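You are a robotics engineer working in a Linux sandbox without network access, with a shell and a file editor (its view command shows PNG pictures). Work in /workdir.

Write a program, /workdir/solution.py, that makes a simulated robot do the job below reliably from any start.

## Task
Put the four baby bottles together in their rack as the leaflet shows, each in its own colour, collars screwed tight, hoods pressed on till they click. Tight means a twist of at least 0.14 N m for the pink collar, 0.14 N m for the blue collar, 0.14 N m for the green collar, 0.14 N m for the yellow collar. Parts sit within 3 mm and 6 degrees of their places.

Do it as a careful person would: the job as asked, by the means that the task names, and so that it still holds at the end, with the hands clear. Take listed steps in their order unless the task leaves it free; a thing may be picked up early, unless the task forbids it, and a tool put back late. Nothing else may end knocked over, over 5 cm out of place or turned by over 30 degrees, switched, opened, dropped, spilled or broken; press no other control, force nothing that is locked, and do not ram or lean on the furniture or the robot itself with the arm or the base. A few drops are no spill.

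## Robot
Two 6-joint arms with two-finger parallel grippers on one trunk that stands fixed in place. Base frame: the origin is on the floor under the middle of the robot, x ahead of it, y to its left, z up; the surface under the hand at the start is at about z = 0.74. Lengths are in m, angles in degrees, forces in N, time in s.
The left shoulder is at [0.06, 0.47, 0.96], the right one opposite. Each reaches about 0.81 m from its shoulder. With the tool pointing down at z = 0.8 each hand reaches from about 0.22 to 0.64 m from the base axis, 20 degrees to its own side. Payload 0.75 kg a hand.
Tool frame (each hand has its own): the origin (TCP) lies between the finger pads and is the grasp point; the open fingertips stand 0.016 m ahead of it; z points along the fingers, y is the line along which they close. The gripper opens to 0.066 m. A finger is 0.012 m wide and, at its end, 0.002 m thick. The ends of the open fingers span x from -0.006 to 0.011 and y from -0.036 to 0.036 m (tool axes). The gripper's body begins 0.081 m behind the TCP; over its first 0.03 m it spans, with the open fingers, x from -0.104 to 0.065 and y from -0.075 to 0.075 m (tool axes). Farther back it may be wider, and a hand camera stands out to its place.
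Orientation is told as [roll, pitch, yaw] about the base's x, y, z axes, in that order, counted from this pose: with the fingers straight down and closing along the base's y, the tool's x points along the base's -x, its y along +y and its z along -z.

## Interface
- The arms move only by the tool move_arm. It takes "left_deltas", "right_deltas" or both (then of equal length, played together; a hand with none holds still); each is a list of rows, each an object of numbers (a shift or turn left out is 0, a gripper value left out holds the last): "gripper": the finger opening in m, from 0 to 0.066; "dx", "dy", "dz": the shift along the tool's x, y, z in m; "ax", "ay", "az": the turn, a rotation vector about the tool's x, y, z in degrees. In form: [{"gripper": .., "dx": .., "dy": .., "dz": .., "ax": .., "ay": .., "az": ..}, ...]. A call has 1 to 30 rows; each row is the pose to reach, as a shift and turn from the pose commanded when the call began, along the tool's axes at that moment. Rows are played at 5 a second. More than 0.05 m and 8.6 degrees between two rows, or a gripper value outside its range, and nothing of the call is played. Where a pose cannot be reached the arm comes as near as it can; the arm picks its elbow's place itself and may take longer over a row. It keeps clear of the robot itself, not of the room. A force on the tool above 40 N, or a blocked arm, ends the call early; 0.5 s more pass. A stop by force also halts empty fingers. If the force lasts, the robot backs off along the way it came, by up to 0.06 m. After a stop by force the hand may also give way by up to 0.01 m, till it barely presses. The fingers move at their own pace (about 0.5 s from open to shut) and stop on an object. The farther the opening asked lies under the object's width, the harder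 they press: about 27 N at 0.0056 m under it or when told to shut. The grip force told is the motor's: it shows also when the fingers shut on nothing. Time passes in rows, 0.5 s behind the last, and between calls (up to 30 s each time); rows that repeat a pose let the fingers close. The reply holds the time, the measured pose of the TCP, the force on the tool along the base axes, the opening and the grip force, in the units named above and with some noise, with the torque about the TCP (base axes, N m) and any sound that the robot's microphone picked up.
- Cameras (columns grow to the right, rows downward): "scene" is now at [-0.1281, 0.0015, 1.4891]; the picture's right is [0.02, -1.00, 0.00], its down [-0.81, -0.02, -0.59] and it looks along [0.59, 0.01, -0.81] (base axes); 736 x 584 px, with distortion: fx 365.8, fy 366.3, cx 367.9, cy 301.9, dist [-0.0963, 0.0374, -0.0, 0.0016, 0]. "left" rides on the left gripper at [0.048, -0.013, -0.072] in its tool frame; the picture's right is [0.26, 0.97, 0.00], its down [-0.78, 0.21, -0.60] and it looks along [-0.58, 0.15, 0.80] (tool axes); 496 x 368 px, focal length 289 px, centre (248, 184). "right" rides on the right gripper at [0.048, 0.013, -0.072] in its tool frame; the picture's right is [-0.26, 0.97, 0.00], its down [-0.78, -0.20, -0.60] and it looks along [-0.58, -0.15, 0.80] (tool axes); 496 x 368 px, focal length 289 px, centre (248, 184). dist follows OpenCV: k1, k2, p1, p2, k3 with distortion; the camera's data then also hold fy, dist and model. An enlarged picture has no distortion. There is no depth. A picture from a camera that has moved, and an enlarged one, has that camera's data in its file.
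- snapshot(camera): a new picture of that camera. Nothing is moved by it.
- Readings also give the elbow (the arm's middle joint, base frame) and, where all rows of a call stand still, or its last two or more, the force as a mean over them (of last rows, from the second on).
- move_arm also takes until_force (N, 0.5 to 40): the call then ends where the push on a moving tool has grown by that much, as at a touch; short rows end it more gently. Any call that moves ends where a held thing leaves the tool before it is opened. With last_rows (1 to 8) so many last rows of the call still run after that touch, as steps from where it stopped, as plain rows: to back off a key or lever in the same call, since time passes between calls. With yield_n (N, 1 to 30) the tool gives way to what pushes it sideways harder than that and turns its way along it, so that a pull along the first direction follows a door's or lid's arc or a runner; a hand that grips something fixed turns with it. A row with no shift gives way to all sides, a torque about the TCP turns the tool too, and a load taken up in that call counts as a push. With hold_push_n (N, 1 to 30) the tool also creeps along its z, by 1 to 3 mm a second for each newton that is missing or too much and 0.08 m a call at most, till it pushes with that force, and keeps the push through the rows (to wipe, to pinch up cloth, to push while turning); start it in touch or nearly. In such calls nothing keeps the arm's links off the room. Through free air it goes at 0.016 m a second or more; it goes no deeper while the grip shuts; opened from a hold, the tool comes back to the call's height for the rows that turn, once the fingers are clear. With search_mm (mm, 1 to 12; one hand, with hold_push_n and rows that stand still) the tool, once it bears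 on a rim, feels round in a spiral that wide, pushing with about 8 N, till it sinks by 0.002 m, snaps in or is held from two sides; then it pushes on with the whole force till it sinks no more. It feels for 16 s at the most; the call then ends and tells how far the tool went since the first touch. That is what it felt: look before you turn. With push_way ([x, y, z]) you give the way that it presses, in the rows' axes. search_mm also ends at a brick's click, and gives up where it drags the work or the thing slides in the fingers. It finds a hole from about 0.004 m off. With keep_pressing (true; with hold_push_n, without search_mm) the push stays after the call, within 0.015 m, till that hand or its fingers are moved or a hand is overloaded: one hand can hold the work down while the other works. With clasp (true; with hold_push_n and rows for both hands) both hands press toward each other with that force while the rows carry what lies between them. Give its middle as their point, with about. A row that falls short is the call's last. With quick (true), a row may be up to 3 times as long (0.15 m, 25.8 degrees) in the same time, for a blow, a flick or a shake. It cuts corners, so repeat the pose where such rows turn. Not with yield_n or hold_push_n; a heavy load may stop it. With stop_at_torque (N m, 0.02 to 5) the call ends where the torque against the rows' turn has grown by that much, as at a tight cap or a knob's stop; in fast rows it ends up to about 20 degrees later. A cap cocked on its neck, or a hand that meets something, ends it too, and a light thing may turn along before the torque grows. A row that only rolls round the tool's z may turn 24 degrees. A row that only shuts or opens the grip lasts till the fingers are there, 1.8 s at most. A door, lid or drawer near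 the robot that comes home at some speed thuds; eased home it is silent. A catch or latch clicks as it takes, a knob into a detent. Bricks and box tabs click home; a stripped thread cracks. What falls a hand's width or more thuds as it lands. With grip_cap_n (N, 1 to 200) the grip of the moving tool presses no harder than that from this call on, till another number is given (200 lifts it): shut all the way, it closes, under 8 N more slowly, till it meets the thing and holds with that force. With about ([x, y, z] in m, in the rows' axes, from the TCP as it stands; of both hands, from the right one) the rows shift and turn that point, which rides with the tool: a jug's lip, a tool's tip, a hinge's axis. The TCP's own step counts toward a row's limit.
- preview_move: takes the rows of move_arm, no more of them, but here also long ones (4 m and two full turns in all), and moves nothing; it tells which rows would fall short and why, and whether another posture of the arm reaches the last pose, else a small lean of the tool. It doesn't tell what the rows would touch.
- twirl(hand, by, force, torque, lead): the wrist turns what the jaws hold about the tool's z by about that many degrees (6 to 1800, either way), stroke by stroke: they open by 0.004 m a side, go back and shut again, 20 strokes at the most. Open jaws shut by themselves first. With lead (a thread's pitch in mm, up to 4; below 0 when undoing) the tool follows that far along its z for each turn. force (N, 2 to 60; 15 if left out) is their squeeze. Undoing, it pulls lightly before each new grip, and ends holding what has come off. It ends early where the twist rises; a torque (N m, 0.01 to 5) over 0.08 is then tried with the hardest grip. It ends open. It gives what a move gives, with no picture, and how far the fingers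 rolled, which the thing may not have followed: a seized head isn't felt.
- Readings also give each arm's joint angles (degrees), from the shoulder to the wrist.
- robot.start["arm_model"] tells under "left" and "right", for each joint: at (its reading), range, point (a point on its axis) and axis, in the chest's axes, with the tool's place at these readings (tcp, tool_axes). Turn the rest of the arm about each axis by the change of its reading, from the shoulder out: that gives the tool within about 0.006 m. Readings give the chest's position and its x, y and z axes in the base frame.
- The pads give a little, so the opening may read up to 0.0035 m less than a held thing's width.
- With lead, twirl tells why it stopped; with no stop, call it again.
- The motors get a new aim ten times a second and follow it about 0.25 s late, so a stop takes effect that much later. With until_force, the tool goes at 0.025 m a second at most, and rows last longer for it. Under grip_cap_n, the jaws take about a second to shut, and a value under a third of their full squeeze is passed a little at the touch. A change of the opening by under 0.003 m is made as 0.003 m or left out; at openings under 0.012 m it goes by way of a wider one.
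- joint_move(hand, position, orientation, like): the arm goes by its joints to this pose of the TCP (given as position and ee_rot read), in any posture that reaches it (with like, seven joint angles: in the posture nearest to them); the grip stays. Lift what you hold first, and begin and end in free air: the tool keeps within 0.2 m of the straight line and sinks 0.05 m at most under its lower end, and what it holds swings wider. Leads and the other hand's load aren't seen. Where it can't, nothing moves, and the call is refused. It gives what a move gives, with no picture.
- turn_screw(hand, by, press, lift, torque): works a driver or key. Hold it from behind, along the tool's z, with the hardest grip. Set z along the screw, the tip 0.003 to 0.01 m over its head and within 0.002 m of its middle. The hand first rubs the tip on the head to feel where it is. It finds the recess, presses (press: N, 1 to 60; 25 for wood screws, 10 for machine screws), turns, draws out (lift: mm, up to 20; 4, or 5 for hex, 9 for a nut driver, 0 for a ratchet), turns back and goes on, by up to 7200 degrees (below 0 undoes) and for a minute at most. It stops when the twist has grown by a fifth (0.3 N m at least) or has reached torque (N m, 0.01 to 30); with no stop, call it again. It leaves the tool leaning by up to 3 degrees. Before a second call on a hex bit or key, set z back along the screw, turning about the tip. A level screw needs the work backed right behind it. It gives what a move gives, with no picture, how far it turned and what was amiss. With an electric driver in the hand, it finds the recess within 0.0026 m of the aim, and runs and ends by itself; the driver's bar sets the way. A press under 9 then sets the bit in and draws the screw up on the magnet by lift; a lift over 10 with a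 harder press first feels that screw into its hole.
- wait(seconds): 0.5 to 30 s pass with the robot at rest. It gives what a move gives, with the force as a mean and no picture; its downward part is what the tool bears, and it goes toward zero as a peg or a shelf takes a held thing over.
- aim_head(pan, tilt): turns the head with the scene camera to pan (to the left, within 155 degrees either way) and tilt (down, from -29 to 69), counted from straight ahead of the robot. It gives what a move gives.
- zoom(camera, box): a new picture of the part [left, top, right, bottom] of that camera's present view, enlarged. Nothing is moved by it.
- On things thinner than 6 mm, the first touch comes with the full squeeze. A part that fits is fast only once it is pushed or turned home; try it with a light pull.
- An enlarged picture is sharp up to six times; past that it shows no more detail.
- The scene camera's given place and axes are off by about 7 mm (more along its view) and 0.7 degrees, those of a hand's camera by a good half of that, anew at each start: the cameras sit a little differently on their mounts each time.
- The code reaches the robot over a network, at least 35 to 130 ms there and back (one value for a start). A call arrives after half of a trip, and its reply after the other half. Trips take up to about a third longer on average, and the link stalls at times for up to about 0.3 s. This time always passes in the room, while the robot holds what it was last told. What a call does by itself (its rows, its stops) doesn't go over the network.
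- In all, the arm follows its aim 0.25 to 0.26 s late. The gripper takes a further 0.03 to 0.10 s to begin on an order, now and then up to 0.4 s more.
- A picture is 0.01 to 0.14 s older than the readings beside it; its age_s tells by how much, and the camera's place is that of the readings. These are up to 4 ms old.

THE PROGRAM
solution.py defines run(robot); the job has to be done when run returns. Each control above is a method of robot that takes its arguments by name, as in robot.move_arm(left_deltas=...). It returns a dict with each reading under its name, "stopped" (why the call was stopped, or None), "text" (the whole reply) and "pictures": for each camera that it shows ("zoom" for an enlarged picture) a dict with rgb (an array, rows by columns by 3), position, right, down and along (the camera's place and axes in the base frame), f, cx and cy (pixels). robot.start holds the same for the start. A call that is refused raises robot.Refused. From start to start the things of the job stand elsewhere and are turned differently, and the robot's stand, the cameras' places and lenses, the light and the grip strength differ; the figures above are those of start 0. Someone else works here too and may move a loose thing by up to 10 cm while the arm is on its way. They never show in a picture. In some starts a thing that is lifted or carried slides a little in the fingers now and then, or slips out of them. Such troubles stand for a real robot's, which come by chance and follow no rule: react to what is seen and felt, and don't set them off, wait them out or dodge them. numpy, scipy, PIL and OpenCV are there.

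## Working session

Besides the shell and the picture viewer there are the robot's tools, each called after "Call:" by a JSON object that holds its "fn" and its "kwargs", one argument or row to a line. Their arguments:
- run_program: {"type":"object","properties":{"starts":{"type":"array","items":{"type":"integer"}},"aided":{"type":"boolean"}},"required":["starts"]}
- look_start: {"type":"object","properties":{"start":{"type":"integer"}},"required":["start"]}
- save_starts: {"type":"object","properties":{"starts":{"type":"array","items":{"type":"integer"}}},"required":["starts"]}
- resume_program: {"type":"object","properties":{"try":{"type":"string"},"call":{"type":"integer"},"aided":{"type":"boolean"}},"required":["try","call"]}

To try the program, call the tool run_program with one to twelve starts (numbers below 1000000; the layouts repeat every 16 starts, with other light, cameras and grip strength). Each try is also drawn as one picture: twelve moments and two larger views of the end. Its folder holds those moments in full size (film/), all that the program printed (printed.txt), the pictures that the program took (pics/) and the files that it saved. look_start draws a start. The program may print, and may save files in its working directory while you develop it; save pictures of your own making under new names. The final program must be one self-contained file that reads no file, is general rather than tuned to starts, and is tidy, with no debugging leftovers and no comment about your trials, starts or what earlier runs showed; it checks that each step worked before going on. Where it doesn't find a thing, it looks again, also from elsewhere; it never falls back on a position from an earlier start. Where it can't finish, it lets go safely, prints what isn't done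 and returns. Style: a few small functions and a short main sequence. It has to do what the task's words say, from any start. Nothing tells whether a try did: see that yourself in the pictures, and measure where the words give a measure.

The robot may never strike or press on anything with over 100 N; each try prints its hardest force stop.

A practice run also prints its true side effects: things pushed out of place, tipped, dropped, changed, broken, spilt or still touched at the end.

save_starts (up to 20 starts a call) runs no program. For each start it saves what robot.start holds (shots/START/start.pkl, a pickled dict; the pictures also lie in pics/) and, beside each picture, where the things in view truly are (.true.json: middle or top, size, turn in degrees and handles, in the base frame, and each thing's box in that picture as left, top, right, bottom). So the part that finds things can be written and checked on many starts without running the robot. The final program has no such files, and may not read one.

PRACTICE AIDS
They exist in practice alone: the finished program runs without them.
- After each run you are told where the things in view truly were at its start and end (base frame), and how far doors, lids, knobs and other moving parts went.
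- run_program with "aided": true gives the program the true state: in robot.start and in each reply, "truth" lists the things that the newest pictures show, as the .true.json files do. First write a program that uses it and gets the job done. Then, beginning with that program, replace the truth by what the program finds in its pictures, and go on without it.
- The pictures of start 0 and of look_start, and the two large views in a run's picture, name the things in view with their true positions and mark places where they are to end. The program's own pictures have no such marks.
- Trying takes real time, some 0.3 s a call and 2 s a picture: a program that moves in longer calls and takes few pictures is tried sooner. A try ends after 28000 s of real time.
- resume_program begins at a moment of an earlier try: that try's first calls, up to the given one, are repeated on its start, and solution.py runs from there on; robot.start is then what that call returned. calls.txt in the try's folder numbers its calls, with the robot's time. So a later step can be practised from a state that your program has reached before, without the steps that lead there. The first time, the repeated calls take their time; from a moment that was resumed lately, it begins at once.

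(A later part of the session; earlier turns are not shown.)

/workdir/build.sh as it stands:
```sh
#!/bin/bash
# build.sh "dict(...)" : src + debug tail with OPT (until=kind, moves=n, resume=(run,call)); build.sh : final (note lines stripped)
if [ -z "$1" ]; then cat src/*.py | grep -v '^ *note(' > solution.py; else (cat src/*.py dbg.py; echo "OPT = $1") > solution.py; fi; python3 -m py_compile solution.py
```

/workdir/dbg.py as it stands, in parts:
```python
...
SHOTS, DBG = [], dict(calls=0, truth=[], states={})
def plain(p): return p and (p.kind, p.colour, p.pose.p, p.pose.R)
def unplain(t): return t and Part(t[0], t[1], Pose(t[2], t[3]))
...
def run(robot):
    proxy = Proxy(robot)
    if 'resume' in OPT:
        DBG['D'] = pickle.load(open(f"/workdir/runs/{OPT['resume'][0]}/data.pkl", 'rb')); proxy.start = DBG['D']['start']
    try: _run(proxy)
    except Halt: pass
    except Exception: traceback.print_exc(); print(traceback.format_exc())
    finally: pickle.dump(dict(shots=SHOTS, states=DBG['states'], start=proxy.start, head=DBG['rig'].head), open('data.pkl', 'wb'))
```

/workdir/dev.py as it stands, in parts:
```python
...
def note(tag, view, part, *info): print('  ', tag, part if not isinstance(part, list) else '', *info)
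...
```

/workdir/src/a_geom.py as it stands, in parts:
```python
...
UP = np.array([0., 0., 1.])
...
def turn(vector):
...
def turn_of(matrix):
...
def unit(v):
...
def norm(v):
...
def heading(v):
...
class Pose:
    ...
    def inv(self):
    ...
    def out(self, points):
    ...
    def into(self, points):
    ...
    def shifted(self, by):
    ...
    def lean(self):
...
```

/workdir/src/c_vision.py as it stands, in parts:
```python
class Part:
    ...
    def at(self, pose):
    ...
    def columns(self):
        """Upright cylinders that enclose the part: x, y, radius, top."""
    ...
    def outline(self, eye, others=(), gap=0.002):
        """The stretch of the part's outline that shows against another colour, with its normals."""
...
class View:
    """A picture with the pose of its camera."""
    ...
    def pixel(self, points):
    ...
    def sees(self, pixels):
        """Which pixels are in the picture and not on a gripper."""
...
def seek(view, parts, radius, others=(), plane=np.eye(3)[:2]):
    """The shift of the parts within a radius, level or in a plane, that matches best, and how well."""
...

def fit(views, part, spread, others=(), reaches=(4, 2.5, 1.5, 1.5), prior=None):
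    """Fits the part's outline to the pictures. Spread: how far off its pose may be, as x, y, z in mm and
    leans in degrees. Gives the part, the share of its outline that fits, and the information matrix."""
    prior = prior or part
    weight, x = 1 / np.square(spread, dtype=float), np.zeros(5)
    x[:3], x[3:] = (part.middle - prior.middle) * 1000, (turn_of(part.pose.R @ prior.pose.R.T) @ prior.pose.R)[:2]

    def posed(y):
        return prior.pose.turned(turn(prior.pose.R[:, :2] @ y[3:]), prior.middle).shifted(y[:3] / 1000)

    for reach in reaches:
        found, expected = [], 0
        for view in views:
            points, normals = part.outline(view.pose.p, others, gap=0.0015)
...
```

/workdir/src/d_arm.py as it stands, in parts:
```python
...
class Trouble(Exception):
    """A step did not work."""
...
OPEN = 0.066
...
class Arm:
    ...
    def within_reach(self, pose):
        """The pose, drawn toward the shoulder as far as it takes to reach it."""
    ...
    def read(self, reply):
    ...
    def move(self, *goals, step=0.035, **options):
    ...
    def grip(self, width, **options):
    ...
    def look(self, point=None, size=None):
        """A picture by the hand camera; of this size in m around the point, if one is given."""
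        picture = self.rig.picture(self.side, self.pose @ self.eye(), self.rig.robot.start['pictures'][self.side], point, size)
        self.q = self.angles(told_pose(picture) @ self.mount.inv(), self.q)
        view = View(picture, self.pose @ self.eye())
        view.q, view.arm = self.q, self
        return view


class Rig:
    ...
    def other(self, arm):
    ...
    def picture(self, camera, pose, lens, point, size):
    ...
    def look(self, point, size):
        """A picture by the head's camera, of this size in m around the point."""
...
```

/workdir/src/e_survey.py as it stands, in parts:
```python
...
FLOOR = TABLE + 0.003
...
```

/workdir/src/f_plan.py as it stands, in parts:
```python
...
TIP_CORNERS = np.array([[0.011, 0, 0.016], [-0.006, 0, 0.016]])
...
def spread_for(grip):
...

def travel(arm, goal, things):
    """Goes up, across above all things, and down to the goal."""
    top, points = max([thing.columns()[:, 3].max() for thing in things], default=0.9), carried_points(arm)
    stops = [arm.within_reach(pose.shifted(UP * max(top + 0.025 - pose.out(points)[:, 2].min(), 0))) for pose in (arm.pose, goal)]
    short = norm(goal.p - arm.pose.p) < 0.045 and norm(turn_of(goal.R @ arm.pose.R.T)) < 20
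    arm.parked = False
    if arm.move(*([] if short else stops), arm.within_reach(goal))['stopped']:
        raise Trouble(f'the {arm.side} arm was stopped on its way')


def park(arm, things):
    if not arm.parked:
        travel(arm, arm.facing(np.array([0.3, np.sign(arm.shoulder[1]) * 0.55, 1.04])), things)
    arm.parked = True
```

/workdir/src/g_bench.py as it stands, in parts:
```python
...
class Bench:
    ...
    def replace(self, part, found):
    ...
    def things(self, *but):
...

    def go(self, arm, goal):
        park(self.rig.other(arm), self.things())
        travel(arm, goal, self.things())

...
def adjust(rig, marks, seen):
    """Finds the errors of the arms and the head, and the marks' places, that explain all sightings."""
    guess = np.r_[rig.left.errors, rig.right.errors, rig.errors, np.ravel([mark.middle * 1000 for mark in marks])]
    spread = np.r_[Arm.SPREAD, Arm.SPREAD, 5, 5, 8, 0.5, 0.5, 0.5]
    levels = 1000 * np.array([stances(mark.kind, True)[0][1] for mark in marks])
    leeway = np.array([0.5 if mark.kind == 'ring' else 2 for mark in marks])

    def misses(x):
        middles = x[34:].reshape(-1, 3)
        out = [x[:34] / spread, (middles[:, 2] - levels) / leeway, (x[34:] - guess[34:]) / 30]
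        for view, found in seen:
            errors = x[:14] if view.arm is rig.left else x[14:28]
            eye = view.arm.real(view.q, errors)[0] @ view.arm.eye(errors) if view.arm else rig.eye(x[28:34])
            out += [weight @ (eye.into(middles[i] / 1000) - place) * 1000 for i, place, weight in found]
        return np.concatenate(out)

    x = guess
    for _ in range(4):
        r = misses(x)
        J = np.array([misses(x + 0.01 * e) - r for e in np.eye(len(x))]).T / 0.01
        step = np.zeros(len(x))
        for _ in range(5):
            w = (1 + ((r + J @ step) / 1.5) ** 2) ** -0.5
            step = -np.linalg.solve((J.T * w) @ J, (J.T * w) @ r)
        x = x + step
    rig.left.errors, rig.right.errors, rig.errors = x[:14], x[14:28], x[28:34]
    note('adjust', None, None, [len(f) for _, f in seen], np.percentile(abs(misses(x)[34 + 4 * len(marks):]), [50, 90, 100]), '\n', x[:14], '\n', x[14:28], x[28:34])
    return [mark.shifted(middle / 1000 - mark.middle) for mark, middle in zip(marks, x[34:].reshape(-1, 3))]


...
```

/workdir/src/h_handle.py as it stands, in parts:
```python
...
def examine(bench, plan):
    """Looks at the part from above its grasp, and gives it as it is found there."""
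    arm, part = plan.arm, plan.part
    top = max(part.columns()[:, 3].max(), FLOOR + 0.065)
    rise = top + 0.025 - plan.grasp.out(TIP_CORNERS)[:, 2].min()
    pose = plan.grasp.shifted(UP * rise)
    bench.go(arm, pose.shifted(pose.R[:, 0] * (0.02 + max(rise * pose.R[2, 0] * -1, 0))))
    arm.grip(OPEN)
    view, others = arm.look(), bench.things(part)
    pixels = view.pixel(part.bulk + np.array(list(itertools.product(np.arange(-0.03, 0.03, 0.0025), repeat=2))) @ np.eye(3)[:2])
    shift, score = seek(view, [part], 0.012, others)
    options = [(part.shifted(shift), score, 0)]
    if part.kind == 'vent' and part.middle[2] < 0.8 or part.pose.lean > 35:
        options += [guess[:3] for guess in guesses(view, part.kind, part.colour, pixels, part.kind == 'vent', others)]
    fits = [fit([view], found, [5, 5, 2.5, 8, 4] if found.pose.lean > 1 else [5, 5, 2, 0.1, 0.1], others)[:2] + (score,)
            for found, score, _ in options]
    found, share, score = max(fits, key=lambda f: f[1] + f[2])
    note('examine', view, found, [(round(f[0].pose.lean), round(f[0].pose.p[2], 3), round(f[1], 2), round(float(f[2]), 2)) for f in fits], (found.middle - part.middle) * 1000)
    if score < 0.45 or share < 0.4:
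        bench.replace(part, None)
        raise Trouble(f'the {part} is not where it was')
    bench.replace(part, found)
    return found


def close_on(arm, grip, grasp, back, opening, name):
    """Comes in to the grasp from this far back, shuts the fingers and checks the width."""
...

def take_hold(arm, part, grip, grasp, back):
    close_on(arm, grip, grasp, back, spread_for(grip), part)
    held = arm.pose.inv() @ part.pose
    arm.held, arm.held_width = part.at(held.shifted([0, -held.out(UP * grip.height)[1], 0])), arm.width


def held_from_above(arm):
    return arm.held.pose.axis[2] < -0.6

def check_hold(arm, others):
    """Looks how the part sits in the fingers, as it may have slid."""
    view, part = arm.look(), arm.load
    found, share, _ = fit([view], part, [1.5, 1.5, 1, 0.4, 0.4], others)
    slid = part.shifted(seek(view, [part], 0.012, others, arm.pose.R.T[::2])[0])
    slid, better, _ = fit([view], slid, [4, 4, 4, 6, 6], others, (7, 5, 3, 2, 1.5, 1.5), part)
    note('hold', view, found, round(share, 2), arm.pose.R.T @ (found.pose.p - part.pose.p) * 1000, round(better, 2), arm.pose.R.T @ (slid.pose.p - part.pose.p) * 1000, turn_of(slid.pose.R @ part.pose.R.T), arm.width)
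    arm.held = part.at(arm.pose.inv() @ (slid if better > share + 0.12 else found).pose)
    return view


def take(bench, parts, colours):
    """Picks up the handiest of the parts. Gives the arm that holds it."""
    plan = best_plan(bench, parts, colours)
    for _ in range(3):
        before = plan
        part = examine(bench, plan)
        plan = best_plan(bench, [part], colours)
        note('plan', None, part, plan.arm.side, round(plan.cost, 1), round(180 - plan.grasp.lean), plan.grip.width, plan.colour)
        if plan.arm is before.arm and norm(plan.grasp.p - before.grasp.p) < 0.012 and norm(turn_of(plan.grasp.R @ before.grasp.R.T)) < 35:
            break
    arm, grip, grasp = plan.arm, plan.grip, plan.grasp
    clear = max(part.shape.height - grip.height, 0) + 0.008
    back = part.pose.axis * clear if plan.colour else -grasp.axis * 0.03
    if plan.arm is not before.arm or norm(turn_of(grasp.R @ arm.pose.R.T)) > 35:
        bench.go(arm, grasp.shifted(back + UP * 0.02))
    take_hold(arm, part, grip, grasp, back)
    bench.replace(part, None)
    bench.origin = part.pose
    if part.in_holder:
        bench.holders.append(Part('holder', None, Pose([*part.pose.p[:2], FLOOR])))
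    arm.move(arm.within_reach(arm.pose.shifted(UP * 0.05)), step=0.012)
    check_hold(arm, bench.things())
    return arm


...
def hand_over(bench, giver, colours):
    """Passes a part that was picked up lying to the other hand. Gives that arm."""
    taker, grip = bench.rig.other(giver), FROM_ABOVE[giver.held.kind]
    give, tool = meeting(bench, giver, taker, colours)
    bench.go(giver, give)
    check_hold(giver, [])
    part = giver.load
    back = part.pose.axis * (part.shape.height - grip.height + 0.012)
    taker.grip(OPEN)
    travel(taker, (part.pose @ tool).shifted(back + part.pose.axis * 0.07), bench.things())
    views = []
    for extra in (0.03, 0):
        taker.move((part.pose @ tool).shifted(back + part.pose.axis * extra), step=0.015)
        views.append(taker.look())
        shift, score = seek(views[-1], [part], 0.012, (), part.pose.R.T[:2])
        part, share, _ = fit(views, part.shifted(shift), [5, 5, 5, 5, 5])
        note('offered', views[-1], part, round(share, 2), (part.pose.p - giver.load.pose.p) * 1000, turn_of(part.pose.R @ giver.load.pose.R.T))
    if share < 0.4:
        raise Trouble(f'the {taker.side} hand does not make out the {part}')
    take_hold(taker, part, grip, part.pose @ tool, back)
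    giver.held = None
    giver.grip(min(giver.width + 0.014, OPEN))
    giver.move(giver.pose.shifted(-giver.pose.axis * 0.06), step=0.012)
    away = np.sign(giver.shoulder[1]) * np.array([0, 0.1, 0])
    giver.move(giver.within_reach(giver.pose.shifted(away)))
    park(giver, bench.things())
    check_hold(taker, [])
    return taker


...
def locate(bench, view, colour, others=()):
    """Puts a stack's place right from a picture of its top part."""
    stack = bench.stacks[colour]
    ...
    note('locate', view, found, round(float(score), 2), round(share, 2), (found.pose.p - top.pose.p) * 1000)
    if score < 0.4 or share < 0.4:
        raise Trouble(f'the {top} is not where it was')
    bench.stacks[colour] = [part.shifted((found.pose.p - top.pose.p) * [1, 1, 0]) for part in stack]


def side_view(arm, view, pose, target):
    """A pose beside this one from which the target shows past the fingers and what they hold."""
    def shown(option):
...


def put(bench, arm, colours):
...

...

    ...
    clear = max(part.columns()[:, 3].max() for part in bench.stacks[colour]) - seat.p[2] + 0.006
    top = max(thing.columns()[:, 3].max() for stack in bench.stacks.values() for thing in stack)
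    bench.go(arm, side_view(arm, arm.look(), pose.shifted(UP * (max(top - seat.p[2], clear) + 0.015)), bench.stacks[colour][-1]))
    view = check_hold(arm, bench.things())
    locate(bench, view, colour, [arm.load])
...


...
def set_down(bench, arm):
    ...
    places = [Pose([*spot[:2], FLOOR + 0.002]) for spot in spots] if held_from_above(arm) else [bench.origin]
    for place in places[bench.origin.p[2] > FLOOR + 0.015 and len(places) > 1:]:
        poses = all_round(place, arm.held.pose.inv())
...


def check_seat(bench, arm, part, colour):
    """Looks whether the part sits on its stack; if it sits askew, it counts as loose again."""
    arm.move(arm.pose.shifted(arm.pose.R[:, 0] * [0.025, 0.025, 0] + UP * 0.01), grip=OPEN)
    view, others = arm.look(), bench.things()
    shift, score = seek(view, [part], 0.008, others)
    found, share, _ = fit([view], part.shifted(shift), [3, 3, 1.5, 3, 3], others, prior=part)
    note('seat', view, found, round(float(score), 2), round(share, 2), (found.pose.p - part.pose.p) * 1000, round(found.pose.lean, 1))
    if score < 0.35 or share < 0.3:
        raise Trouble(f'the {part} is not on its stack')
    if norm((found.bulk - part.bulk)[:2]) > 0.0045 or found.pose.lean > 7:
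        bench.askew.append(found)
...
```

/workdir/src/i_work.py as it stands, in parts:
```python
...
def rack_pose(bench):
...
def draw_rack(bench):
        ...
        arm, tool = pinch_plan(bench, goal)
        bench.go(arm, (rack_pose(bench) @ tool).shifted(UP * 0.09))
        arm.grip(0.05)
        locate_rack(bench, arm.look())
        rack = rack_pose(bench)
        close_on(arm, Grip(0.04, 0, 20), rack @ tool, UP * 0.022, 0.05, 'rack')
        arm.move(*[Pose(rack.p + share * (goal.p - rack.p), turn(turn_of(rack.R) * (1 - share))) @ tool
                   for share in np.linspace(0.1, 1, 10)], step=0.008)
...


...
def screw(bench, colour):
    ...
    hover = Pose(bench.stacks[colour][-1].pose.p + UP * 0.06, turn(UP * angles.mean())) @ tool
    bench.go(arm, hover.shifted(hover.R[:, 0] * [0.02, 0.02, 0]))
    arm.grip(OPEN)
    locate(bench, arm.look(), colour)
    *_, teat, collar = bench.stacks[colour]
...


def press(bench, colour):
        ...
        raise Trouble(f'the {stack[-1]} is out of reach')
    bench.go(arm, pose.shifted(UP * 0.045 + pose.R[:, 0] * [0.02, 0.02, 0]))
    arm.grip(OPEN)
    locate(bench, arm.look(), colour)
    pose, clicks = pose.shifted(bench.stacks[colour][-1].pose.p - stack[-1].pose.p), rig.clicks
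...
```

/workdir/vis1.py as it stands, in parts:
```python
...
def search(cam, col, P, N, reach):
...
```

View /workdir/v/a.png

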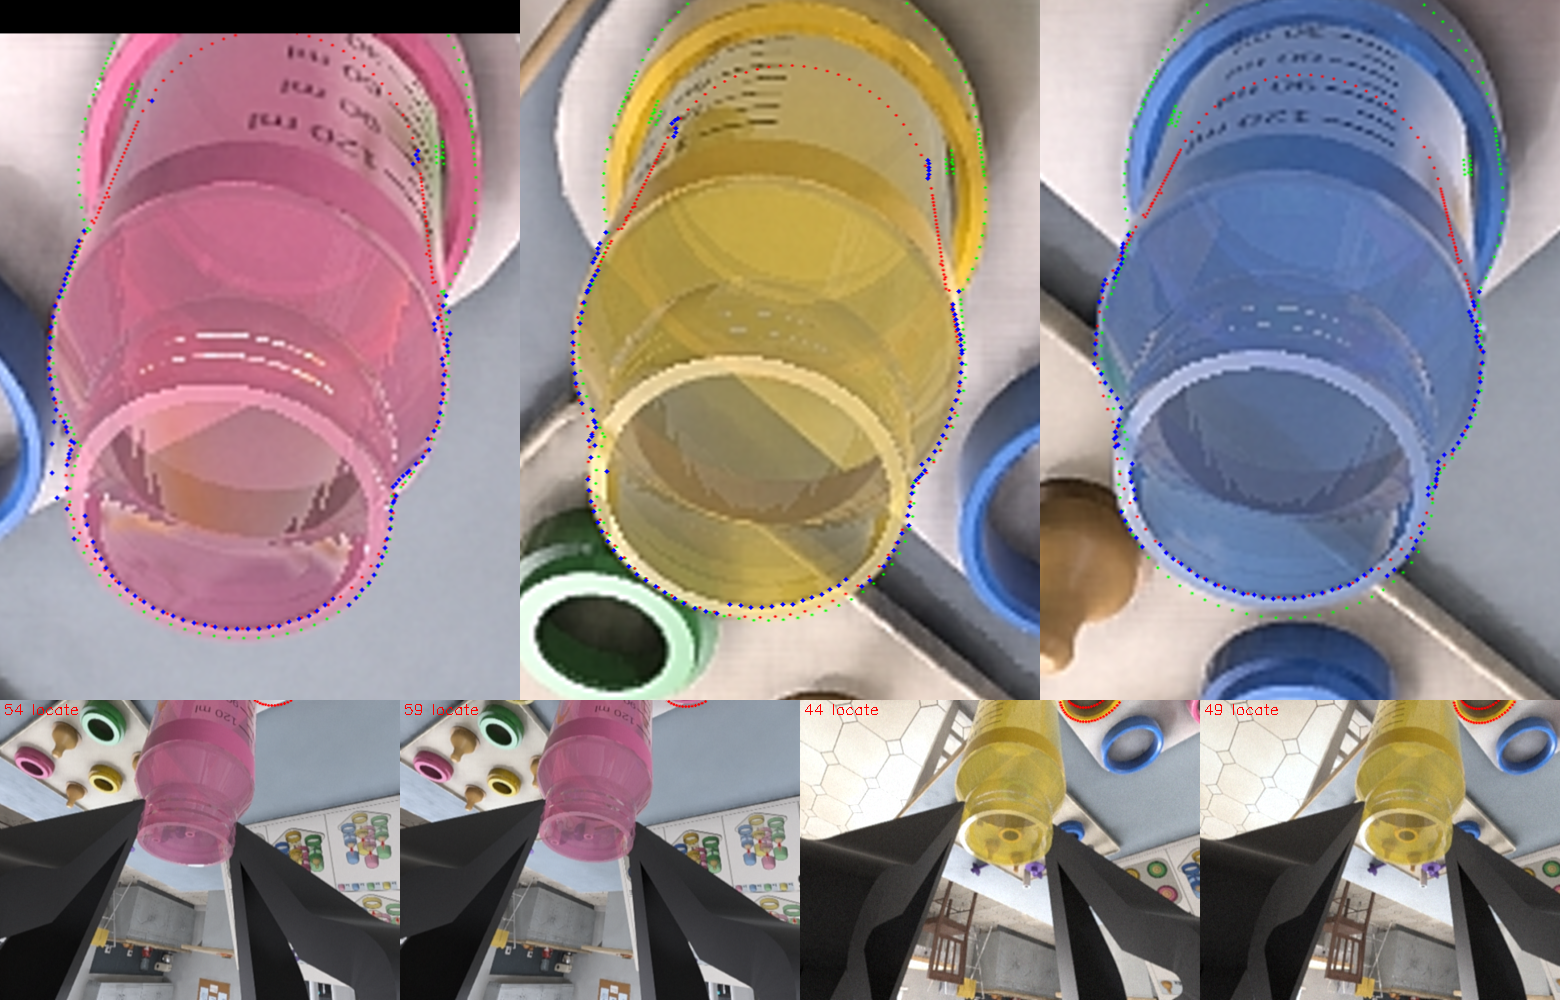

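```bash
cd /workdir && cat > ed.py <<'EOF'
def sub(f,a,b):
    f='src/'+f if not f.startswith(('dbg','dev')) else f
    import glob
    f=glob.glob(f+'*')[0]
    s=open(f).read(); assert s.count(a)>=1,(f,a); open(f,'w').write(s.replace(a,b,1))
def redef(f,name,text):
    """replace a top-level def (or method if name starts with spaces)"""
    import glob,re
    f=glob.glob('src/'+f+'*')[0]; s=open(f).read()
    ind=name[:len(name)-len(name.lstrip())]; a=s.index('\n'+ind+'def '+name.strip()+'(')+1
    m=re.search(r'\n\n+(?=(?:'+ind+r')?[^\s])' if ind else r'\n\n\n(?=[^\s])',s[a:]); b=a+m.start() if m else len(s.rstrip('\n'))
    open(f,'w').write(s[:a]+text.strip('\n')+s[b:])
EOF
python3 - <<'EOF'
from ed import *
sub('c',"""def fit(views, part, spread, others=(), reaches=(4, 2.5, 1.5, 1.5), prior=None):
    \"\"\"Fits the part's outline to the pictures. Spread: how far off its pose may be, as x, y, z in mm and
    leans in degrees.""","""def fit(views, part, spread, others=(), reaches=(4, 2.5, 1.5, 1.5), prior=None, axes=np.eye(3)):
    \"\"\"Fits the part's outline to the pictures. Spread: how far off its pose may be, as mm along the axes and
    degrees of lean.""")
sub('c',"(part.middle - prior.middle) * 1000, (turn_of","(part.middle - prior.middle) @ axes * 1000, (turn_of")
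sub('c',".shifted(y[:3] / 1000)",".shifted(axes @ y[:3] / 1000)")
sub('d',"""        view = View(picture, self.pose @ self.eye())
        view.q, view.arm = self.q, self
""","""        self.view = view = View(picture, self.pose @ self.eye())
        view.q, view.arm = self.q, self
""")
sub('f',"def park(arm","""def viewpoint(arm, pose, part):
    \"\"\"The pose, drawn back till the part lies well inside the hand camera's picture.\"\"\"
    for _ in range(25):
        _, down, along = (pose @ arm.eye()).into(part.bulk)
        if down - part.shape.radius > -0.42 * along or pose.p[0] < 0.27:
            break
        pose = pose.shifted(unit(pose.R[:, 0] * [1, 1, 0]) * 0.01)
    return arm.within_reach(pose)


def park(arm""")
sub('h',"""    rise = top + 0.025 - plan.grasp.out(TIP_CORNERS)[:, 2].min()
    pose = plan.grasp.shifted(UP * rise)
    bench.go(arm, pose.shifted(pose.R[:, 0] * (0.02 + max(rise * pose.R[2, 0] * -1, 0))))
    arm.grip(OPEN)
""","""    bench.go(arm, viewpoint(arm, plan.grasp.shifted(UP * (top + 0.02 - plan.grasp.out(TIP_CORNERS)[:, 2].min())), part), OPEN)
""")
sub('g',"""    def go(self, arm, goal):
        park(self.rig.other(arm), self.things())
        travel(arm, goal, self.things())""","""    def go(self, arm, goal, opening=None):
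        park(self.rig.other(arm), self.things())
        travel(arm, goal, self.things(), opening)""")
sub('f',"def travel(arm, goal, things):","def travel(arm, goal, things, opening=None):")
sub('f',"arm.within_reach(goal))['stopped']","arm.within_reach(goal), grip=opening)['stopped']")
redef('h','take_hold','''
def take_hold(arm, part, grip, grasp, back):
    close_on(arm, grip, grasp, back, spread_for(grip), part)
    held = arm.pose.inv() @ part.pose
    held = held @ Pose([0, 0, 0], turn(UP * (heading(held.R[1]) - 90)))
    arm.held, arm.held_width = part.at(held.shifted([0, -held.out(UP * grip.height)[1], 0])), arm.width
''')
redef('h','check_hold','''
def check_hold(arm, others):
    """Looks how the part sits in the fingers, as it may have slid."""
    view, part = arm.look(), arm.load
    found, share, _ = fit([view], part, [1, 0.4, 1, 0.3, 0.4], others, axes=part.pose.R)
    slid = part.shifted(seek(view, [part], 0.012, others, part.pose.R.T[::2])[0])
    slid, better, _ = fit([view], slid, [3, 0.6, 4, 0.6, 5], others, (7, 5, 3, 2, 1.5, 1.5), part, part.pose.R)
    note('hold', view, found, round(share, 2), part.pose.R.T @ (found.pose.p - part.pose.p) * 1000, round(better, 2), part.pose.R.T @ (slid.pose.p - part.pose.p) * 1000, turn_of(slid.pose.R @ part.pose.R.T) @ part.pose.R, arm.width)
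    arm.held = part.at(arm.pose.inv() @ (slid if better > share + 0.1 else found).pose)
    return view
''')
redef('h','side_view','''
def side_view(arm, pose, target):
    """A pose near this one from which the target shows past the fingers and what they hold."""
    def worth(option):
        eye = option @ arm.eye()
        points = eye.into(target.outline(eye.p, [arm.held.at(option @ arm.held.pose)])[0])
        shown = arm.view.sees(arm.view.pixel(arm.view.pose.out(points))[None]).sum() if len(points) else 0
        return shown / (len(target.outline(eye.p)[0]) + 1) - 2.5 * norm(option.p - pose.p)
    return max((viewpoint(arm, pose.shifted(pose.R @ [x, y, 0] * [1, 1, 0]), target)
                for x in (0, 0.03, 0.06) for y in (-0.07, -0.05, -0.03, 0, 0.03, 0.05, 0.07)), key=worth)
''')
sub('h',"""    top = max(thing.columns()[:, 3].max() for stack in bench.stacks.values() for thing in stack)
    bench.go(arm, side_view(arm, arm.look(), pose.shifted(UP * (max(top - seat.p[2], clear) + 0.015)), bench.stacks[colour][-1]))
""","""    top = max(thing.columns()[:, 3].max() for thing in bench.things() if norm((thing.middle - seat.p)[:2]) < 0.25)
    bench.go(arm, side_view(arm, pose.shifted(UP * (top + 0.015 - seat.p[2])), bench.stacks[colour][-1]))
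""")
sub('h',"if score < 0.4 or share < 0.4:\n        raise Trouble(f'the {top}","if score < 0.3 or share < 0.35:\n        raise Trouble(f'the {top}")
sub('h',"""    arm.move(arm.pose.shifted(arm.pose.R[:, 0] * [0.025, 0.025, 0] + UP * 0.01), grip=OPEN)
""","""    arm.move(viewpoint(arm, arm.pose.shifted(UP * 0.01), part), grip=OPEN)
""")
sub('h',"""    found, share, _ = fit([view], part.shifted(shift), [3, 3, 1.5, 3, 3], others, prior=part)
""","""    found, share, _ = fit([view], part.shifted(shift), [3, 3, 1.5] + [0.1 if part.kind in ('bottle', 'hood') else 3] * 2, others, prior=part)
""")
sub('h',"> 0.0045 or found.pose.lean > 7:","> 0.006 or found.pose.lean > 12:")
sub('h',"for place in places[bench.origin.p[2] > FLOOR + 0.015 and len(places) > 1:]:","for place in places[-1:] if bench.origin.p[2] > FLOOR + 0.005 else places:")
sub('h',"""    taker.grip(OPEN)
    travel(taker, (part.pose @ tool).shifted(back + part.pose.axis * 0.07), bench.things())""","""    travel(taker, (part.pose @ tool).shifted(back + part.pose.axis * 0.07), bench.things(), OPEN)""")
sub('i',"""        bench.go(arm, (rack_pose(bench) @ tool).shifted(UP * 0.09))
        arm.grip(0.05)
""","""        bench.go(arm, viewpoint(arm, (rack_pose(bench) @ tool).shifted(UP * 0.1), Part('ring', None, rack_pose(bench))), OPEN)
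""")
sub('i',"""        rack = rack_pose(bench)
        close_on""","""        rack = rack_pose(bench)
        arm.move(arm.within_reach((rack @ tool).shifted(UP * 0.1)))
        close_on""")
sub('i',"""    bench.go(arm, hover.shifted(hover.R[:, 0] * [0.02, 0.02, 0]))
    arm.grip(OPEN)
""","""    bench.go(arm, viewpoint(arm, hover, bench.stacks[colour][-1]), OPEN)
""")
sub('i',"""    bench.go(arm, pose.shifted(UP * 0.045 + pose.R[:, 0] * [0.02, 0.02, 0]))
    arm.grip(OPEN)
""","""    bench.go(arm, viewpoint(arm, pose.shifted(UP * 0.03), stack[-1]), OPEN)
""")
sub('h',"""    if plan.arm is not before.arm or norm(turn_of(grasp.R @ arm.pose.R.T)) > 35:
        bench.go(arm, grasp.shifted(back + UP * 0.02))
""","""    if plan.arm is not before.arm or norm(turn_of(grasp.R @ arm.pose.R.T)) > 35:
        bench.go(arm, grasp.shifted(back + UP * 0.02))
    elif arm.pose.p[2] > grasp.p[2] + back[2] + 0.02:
        arm.move(arm.within_reach(grasp.shifted(back * [1, 1, 0] + UP * (arm.pose.p[2] - grasp.p[2]))))
""")
sub('dbg',"def plain(p)","""LOG = open('log.txt', 'w', buffering=1)
def print(*a): LOG.write(' '.join(map(str, a)) + '\\n')
def plain(p)""")
sub('dbg',"traceback.print_exc(); print(traceback.format_exc())","print(traceback.format_exc()); __import__('sys').stdout.write('CRASH\\n')")
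sub('h',"[(round(f[0].pose.lean), round(f[0].pose.p[2], 3), round(f[1], 2), round(float(f[2]), 2)) for f in fits]","' '.join(f'({f[0].pose.lean:.0f} {f[0].pose.p[2]:.3f} {f[1]:.2f} {f[2]:.2f})' for f in fits)")
sub('g',"'\\n', x[:14], '\\n', x[14:28], x[28:34])","x[28:34])")
EOF
./build.sh "dict()"
```

```text
(no output)
```

Call:
{"fn": "run_program", "kwargs": {
  "starts": [0,5,13,10],
  "aided": true
}}

```text
start 0: the program ran to its end; ended at 1219 s after 856 calls; force stops 0; side effects: none; picture: runs/018_start0/film.png
truly, at the start (base frame, m): bottle rack middle [0.469, 0.14, 0.754], turned -74.0 degrees; pink feeding bottle middle [0.567, 0.327, 0.793], turned -119.0 degrees; vent tube middle [0.495, -0.335, 0.768], turned 104.0 degrees; teat middle [0.351, -0.168, 0.765], turned -90.0 degrees; blue feeding bottle middle [0.477, 0.453, 0.793], turned -73.0 degrees; vent tube middle [0.567, -0.084, 0.782], turned -90.0 degrees; teat middle [0.423, -0.085, 0.765], turned -90.0 degrees; green feeding bottle middle [0.565, 0.497, 0.793], turned -69.0 degrees; vent tube middle [0.619, -0.17, 0.768], turned -5.0 degrees; teat middle [0.424, -0.251, 0.765], turned -90.0 degrees; yellow feeding bottle middle [0.566, 0.412, 0.793], turned -44.0 degrees; vent tube middle [0.495, -0.167, 0.782], turned -90.0 degrees; teat middle [0.579, -0.336, 0.761], turned -127.0 degrees; pink collar middle [0.35, -0.267, 0.753], turned -36.0 degrees; pink hood middle [0.354, 0.495, 0.769], turned -179.0 degrees; blue collar middle [0.495, -0.084, 0.753], turned -90.0 degrees
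truly, at the end (base frame, m): bottle rack middle [0.352, 0.07, 0.754], turned -90.0 degrees; pink feeding bottle middle [0.397, 0.114, 0.798], turned 146.0 degrees; blue feeding bottle middle [0.396, 0.024, 0.798], turned -164.0 degrees; green feeding bottle middle [0.306, 0.115, 0.798], turned 170.0 degrees; yellow feeding bottle middle [0.306, 0.026, 0.798], turned -42.0 degrees; pink collar middle [0.397, 0.114, 0.845], turned 89.0 degrees; pink hood middle [0.397, 0.114, 0.874], turned 135.0 degrees; blue collar middle [0.396, 0.024, 0.845], turned 66.0 degrees; blue hood middle [0.396, 0.024, 0.874], turned -134.0 degrees; green collar middle [0.306, 0.115, 0.845], turned 51.0 degrees; green hood middle [0.306, 0.115, 0.874], turned -119.0 degrees; yellow collar middle [0.306, 0.026, 0.845], turned 154.0 degrees; yellow hood middle [0.306, 0.026, 0.874], turned -155.0 degrees; bottle tray middle [0.471, 0.41, 0.745], turned -89.0 degrees

start 5: the program ran to its end; ended at 522 s after 385 calls; force stops 0; side effects: none; picture: runs/018_start5/film.png
truly, at the start (base frame, m): bottle rack middle [0.563, 0.028, 0.754], turned -91.0 degrees; pink feeding bottle middle [0.66, 0.222, 0.793], turned -120.0 degrees; vent tube middle [0.668, -0.352, 0.782], turned -93.0 degrees; teat middle [0.448, -0.242, 0.765], turned -50.0 degrees; blue feeding bottle middle [0.549, 0.349, 0.793], turned 170.0 degrees; vent tube middle [0.709, -0.224, 0.757], turned 132.0 degrees; teat middle [0.533, -0.179, 0.765], turned -93.0 degrees; green feeding bottle middle [0.686, 0.394, 0.793], turned 92.0 degrees; vent tube middle [0.71, -0.283, 0.756], turned -91.0 degrees; teat middle [0.524, -0.344, 0.765], turned -93.0 degrees; yellow feeding bottle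 middle [0.66, 0.307, 0.793], turned -45.0 degrees; vent tube middle [0.62, -0.3, 0.756], turned -91.0 degrees; teat middle [0.653, -0.432, 0.761], turned -48.0 degrees; pink collar middle [0.452, -0.34, 0.753], turned -93.0 degrees; pink hood middle [0.473, 0.406, 0.769], turned -104.0 degrees; blue collar middle [0.605, -0.183, 0.753], turned -93.0 degrees
truly, at the end (base frame, m): bottle rack middle [0.647, 0.029, 0.754], turned -90.0 degrees; pink feeding bottle middle [0.66, 0.222, 0.793], turned -120.0 degrees; vent tube middle [0.603, -0.015, 0.833], turned -51.0 degrees; teat middle [0.448, -0.243, 0.765], turned -50.0 degrees; blue feeding bottle middle [0.549, 0.349, 0.793], turned 170.0 degrees; vent tube middle [0.709, -0.224, 0.757], turned 133.0 degrees; teat middle [0.533, -0.179, 0.765], turned -93.0 degrees; green feeding bottle middle [0.603, 0.074, 0.798], turned 62.0 degrees; vent tube middle [0.71, -0.284, 0.756], turned -91.0 degrees; teat middle [0.523, -0.345, 0.765], turned -93.0 degrees; yellow feeding bottle middle [0.603, -0.016, 0.798], turned -89.0 degrees; vent tube middle [0.608, 0.071, 0.836], turned 114.0 degrees; teat middle [0.603, -0.015, 0.87], turned -33.0 degrees; pink collar middle [0.452, -0.341, 0.753], turned -93.0 degrees; pink hood middle [0.473, 0.406, 0.769], turned -104.0 degrees; blue collar middle [0.605, -0.183, 0.753], turned -93.0 degrees

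start 13: the program ran to its end; ended at 981 s after 685 calls; force stops 0; side effects: none; picture: runs/018_start13/film.png
truly, at the start (base frame, m): bottle rack middle [0.399, 0.092, 0.754], turned -108.0 degrees; pink feeding bottle middle [0.51, 0.272, 0.793], turned -120.0 degrees; vent tube middle [0.489, -0.37, 0.768], turned -123.0 degrees; teat middle [0.287, -0.202, 0.765], turned -13.0 degrees; blue feeding bottle middle [0.344, 0.433, 0.793], turned 171.0 degrees; vent tube middle [0.523, -0.14, 0.782], turned -90.0 degrees; teat middle [0.379, -0.14, 0.765], turned -90.0 degrees; green feeding bottle middle [0.479, 0.449, 0.793], turned -10.0 degrees; vent tube middle [0.523, -0.223, 0.782], turned -90.0 degrees; teat middle [0.379, -0.306, 0.765], turned -90.0 degrees; yellow feeding bottle middle [0.51, 0.357, 0.793], turned -45.0 degrees; vent tube middle [0.451, -0.223, 0.782], turned -90.0 degrees; teat middle [0.416, -0.398, 0.761], turned 91.0 degrees; pink collar middle [0.307, -0.306, 0.753], turned -90.0 degrees; pink hood middle [0.363, 0.517, 0.765], turned 91.0 degrees; blue collar middle [0.451, -0.14, 0.753], turned -90.0 degrees
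truly, at the end (base frame, m): bottle rack middle [0.359, 0.016, 0.754], turned -90.0 degrees; pink feeding bottle middle [0.403, 0.061, 0.798], turned -120.0 degrees; vent tube middle [0.314, -0.028, 0.833], turned -78.0 degrees; teat middle [0.404, -0.03, 0.87], turned -22.0 degrees; blue feeding bottle middle [0.404, -0.029, 0.798], turned 111.0 degrees; vent tube middle [0.403, 0.061, 0.833], turned -60.0 degrees; teat middle [0.315, 0.061, 0.87], turned -24.0 degrees; green feeding bottle middle [0.314, 0.062, 0.798], turned -72.0 degrees; vent tube middle [0.405, -0.029, 0.833], turned -92.0 degrees; teat middle [0.308, -0.038, 0.876], turned -47.0 degrees; yellow feeding bottle middle [0.313, -0.028, 0.798], turned -87.0 degrees; vent tube middle [0.314, 0.061, 0.833], turned -71.0 degrees; teat middle [0.339, -0.12, 0.755], turned 166.0 degrees; pink collar middle [0.306, -0.288, 0.753], turned -89.0 degrees; pink hood middle [0.363, 0.517, 0.765], turned 91.0 degrees; blue collar middle [0.447, -0.119, 0.753], turned -89.0 degrees

start 10: the program ran to its end; ended at 1305 s after 953 calls; force stops 1, the hardest at 40 N; side effects: none; picture: runs/018_start10/film.png
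truly, at the start (base frame, m): bottle rack middle [0.482, -0.039, 0.754], turned 79.0 degrees; pink feeding bottle middle [0.61, 0.122, 0.793], turned -120.0 degrees; vent tube middle [0.634, -0.52, 0.768], turned -153.0 degrees; teat middle [0.407, -0.373, 0.765], turned -90.0 degrees; blue feeding bottle middle [0.515, 0.292, 0.793], turned -95.0 degrees; vent tube middle [0.623, -0.29, 0.782], turned -90.0 degrees; teat middle [0.479, -0.29, 0.765], turned -90.0 degrees; green feeding bottle middle [0.61, 0.292, 0.793], turned -70.0 degrees; vent tube middle [0.623, -0.373, 0.782], turned -90.0 degrees; teat middle [0.412, -0.576, 0.761], turned -13.0 degrees; yellow feeding bottle middle [0.58, 0.203, 0.793], turned 17.0 degrees; vent tube middle [0.551, -0.373, 0.782], turned -90.0 degrees; teat middle [0.551, -0.456, 0.765], turned -90.0 degrees; pink collar middle [0.407, -0.456, 0.753], turned -90.0 degrees; pink hood middle [0.412, 0.307, 0.769], turned 107.0 degrees; blue collar middle [0.551, -0.29, 0.753], turned -90.0 degrees
truly, at the end (base frame, m): bottle rack middle [0.407, -0.029, 0.754], turned 87.0 degrees; pink feeding bottle middle [0.36, -0.072, 0.798], turned 21.0 degrees; vent tube middle [0.454, 0.014, 0.833], turned -108.0 degrees; blue feeding bottle middle [0.363, 0.018, 0.798], turned 77.0 degrees; teat middle [0.454, 0.015, 0.87], turned -66.0 degrees; green feeding bottle middle [0.449, -0.077, 0.798], turned 58.0 degrees; yellow feeding bottle middle [0.453, 0.014, 0.798], turned 0.0 degrees; pink collar middle [0.36, -0.072, 0.845], turned -46.0 degrees; pink hood middle [0.36, -0.072, 0.874], turned 93.0 degrees; blue collar middle [0.363, 0.018, 0.845], turned 1.0 degrees; blue hood middle [0.363, 0.018, 0.874], turned -119.0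 degrees; green collar middle [0.449, -0.077, 0.845], turned -88.0 degrees; green hood middle [0.449, -0.077, 0.874], turned -104.0 degrees; yellow collar middle [0.479, -0.373, 0.753], turned -90.0 degrees; yellow hood middle [0.465, 0.206, 0.769], turned -24.0 degrees; teat tray middle [0.515, -0.373, 0.765], turned -90.0 degrees
```

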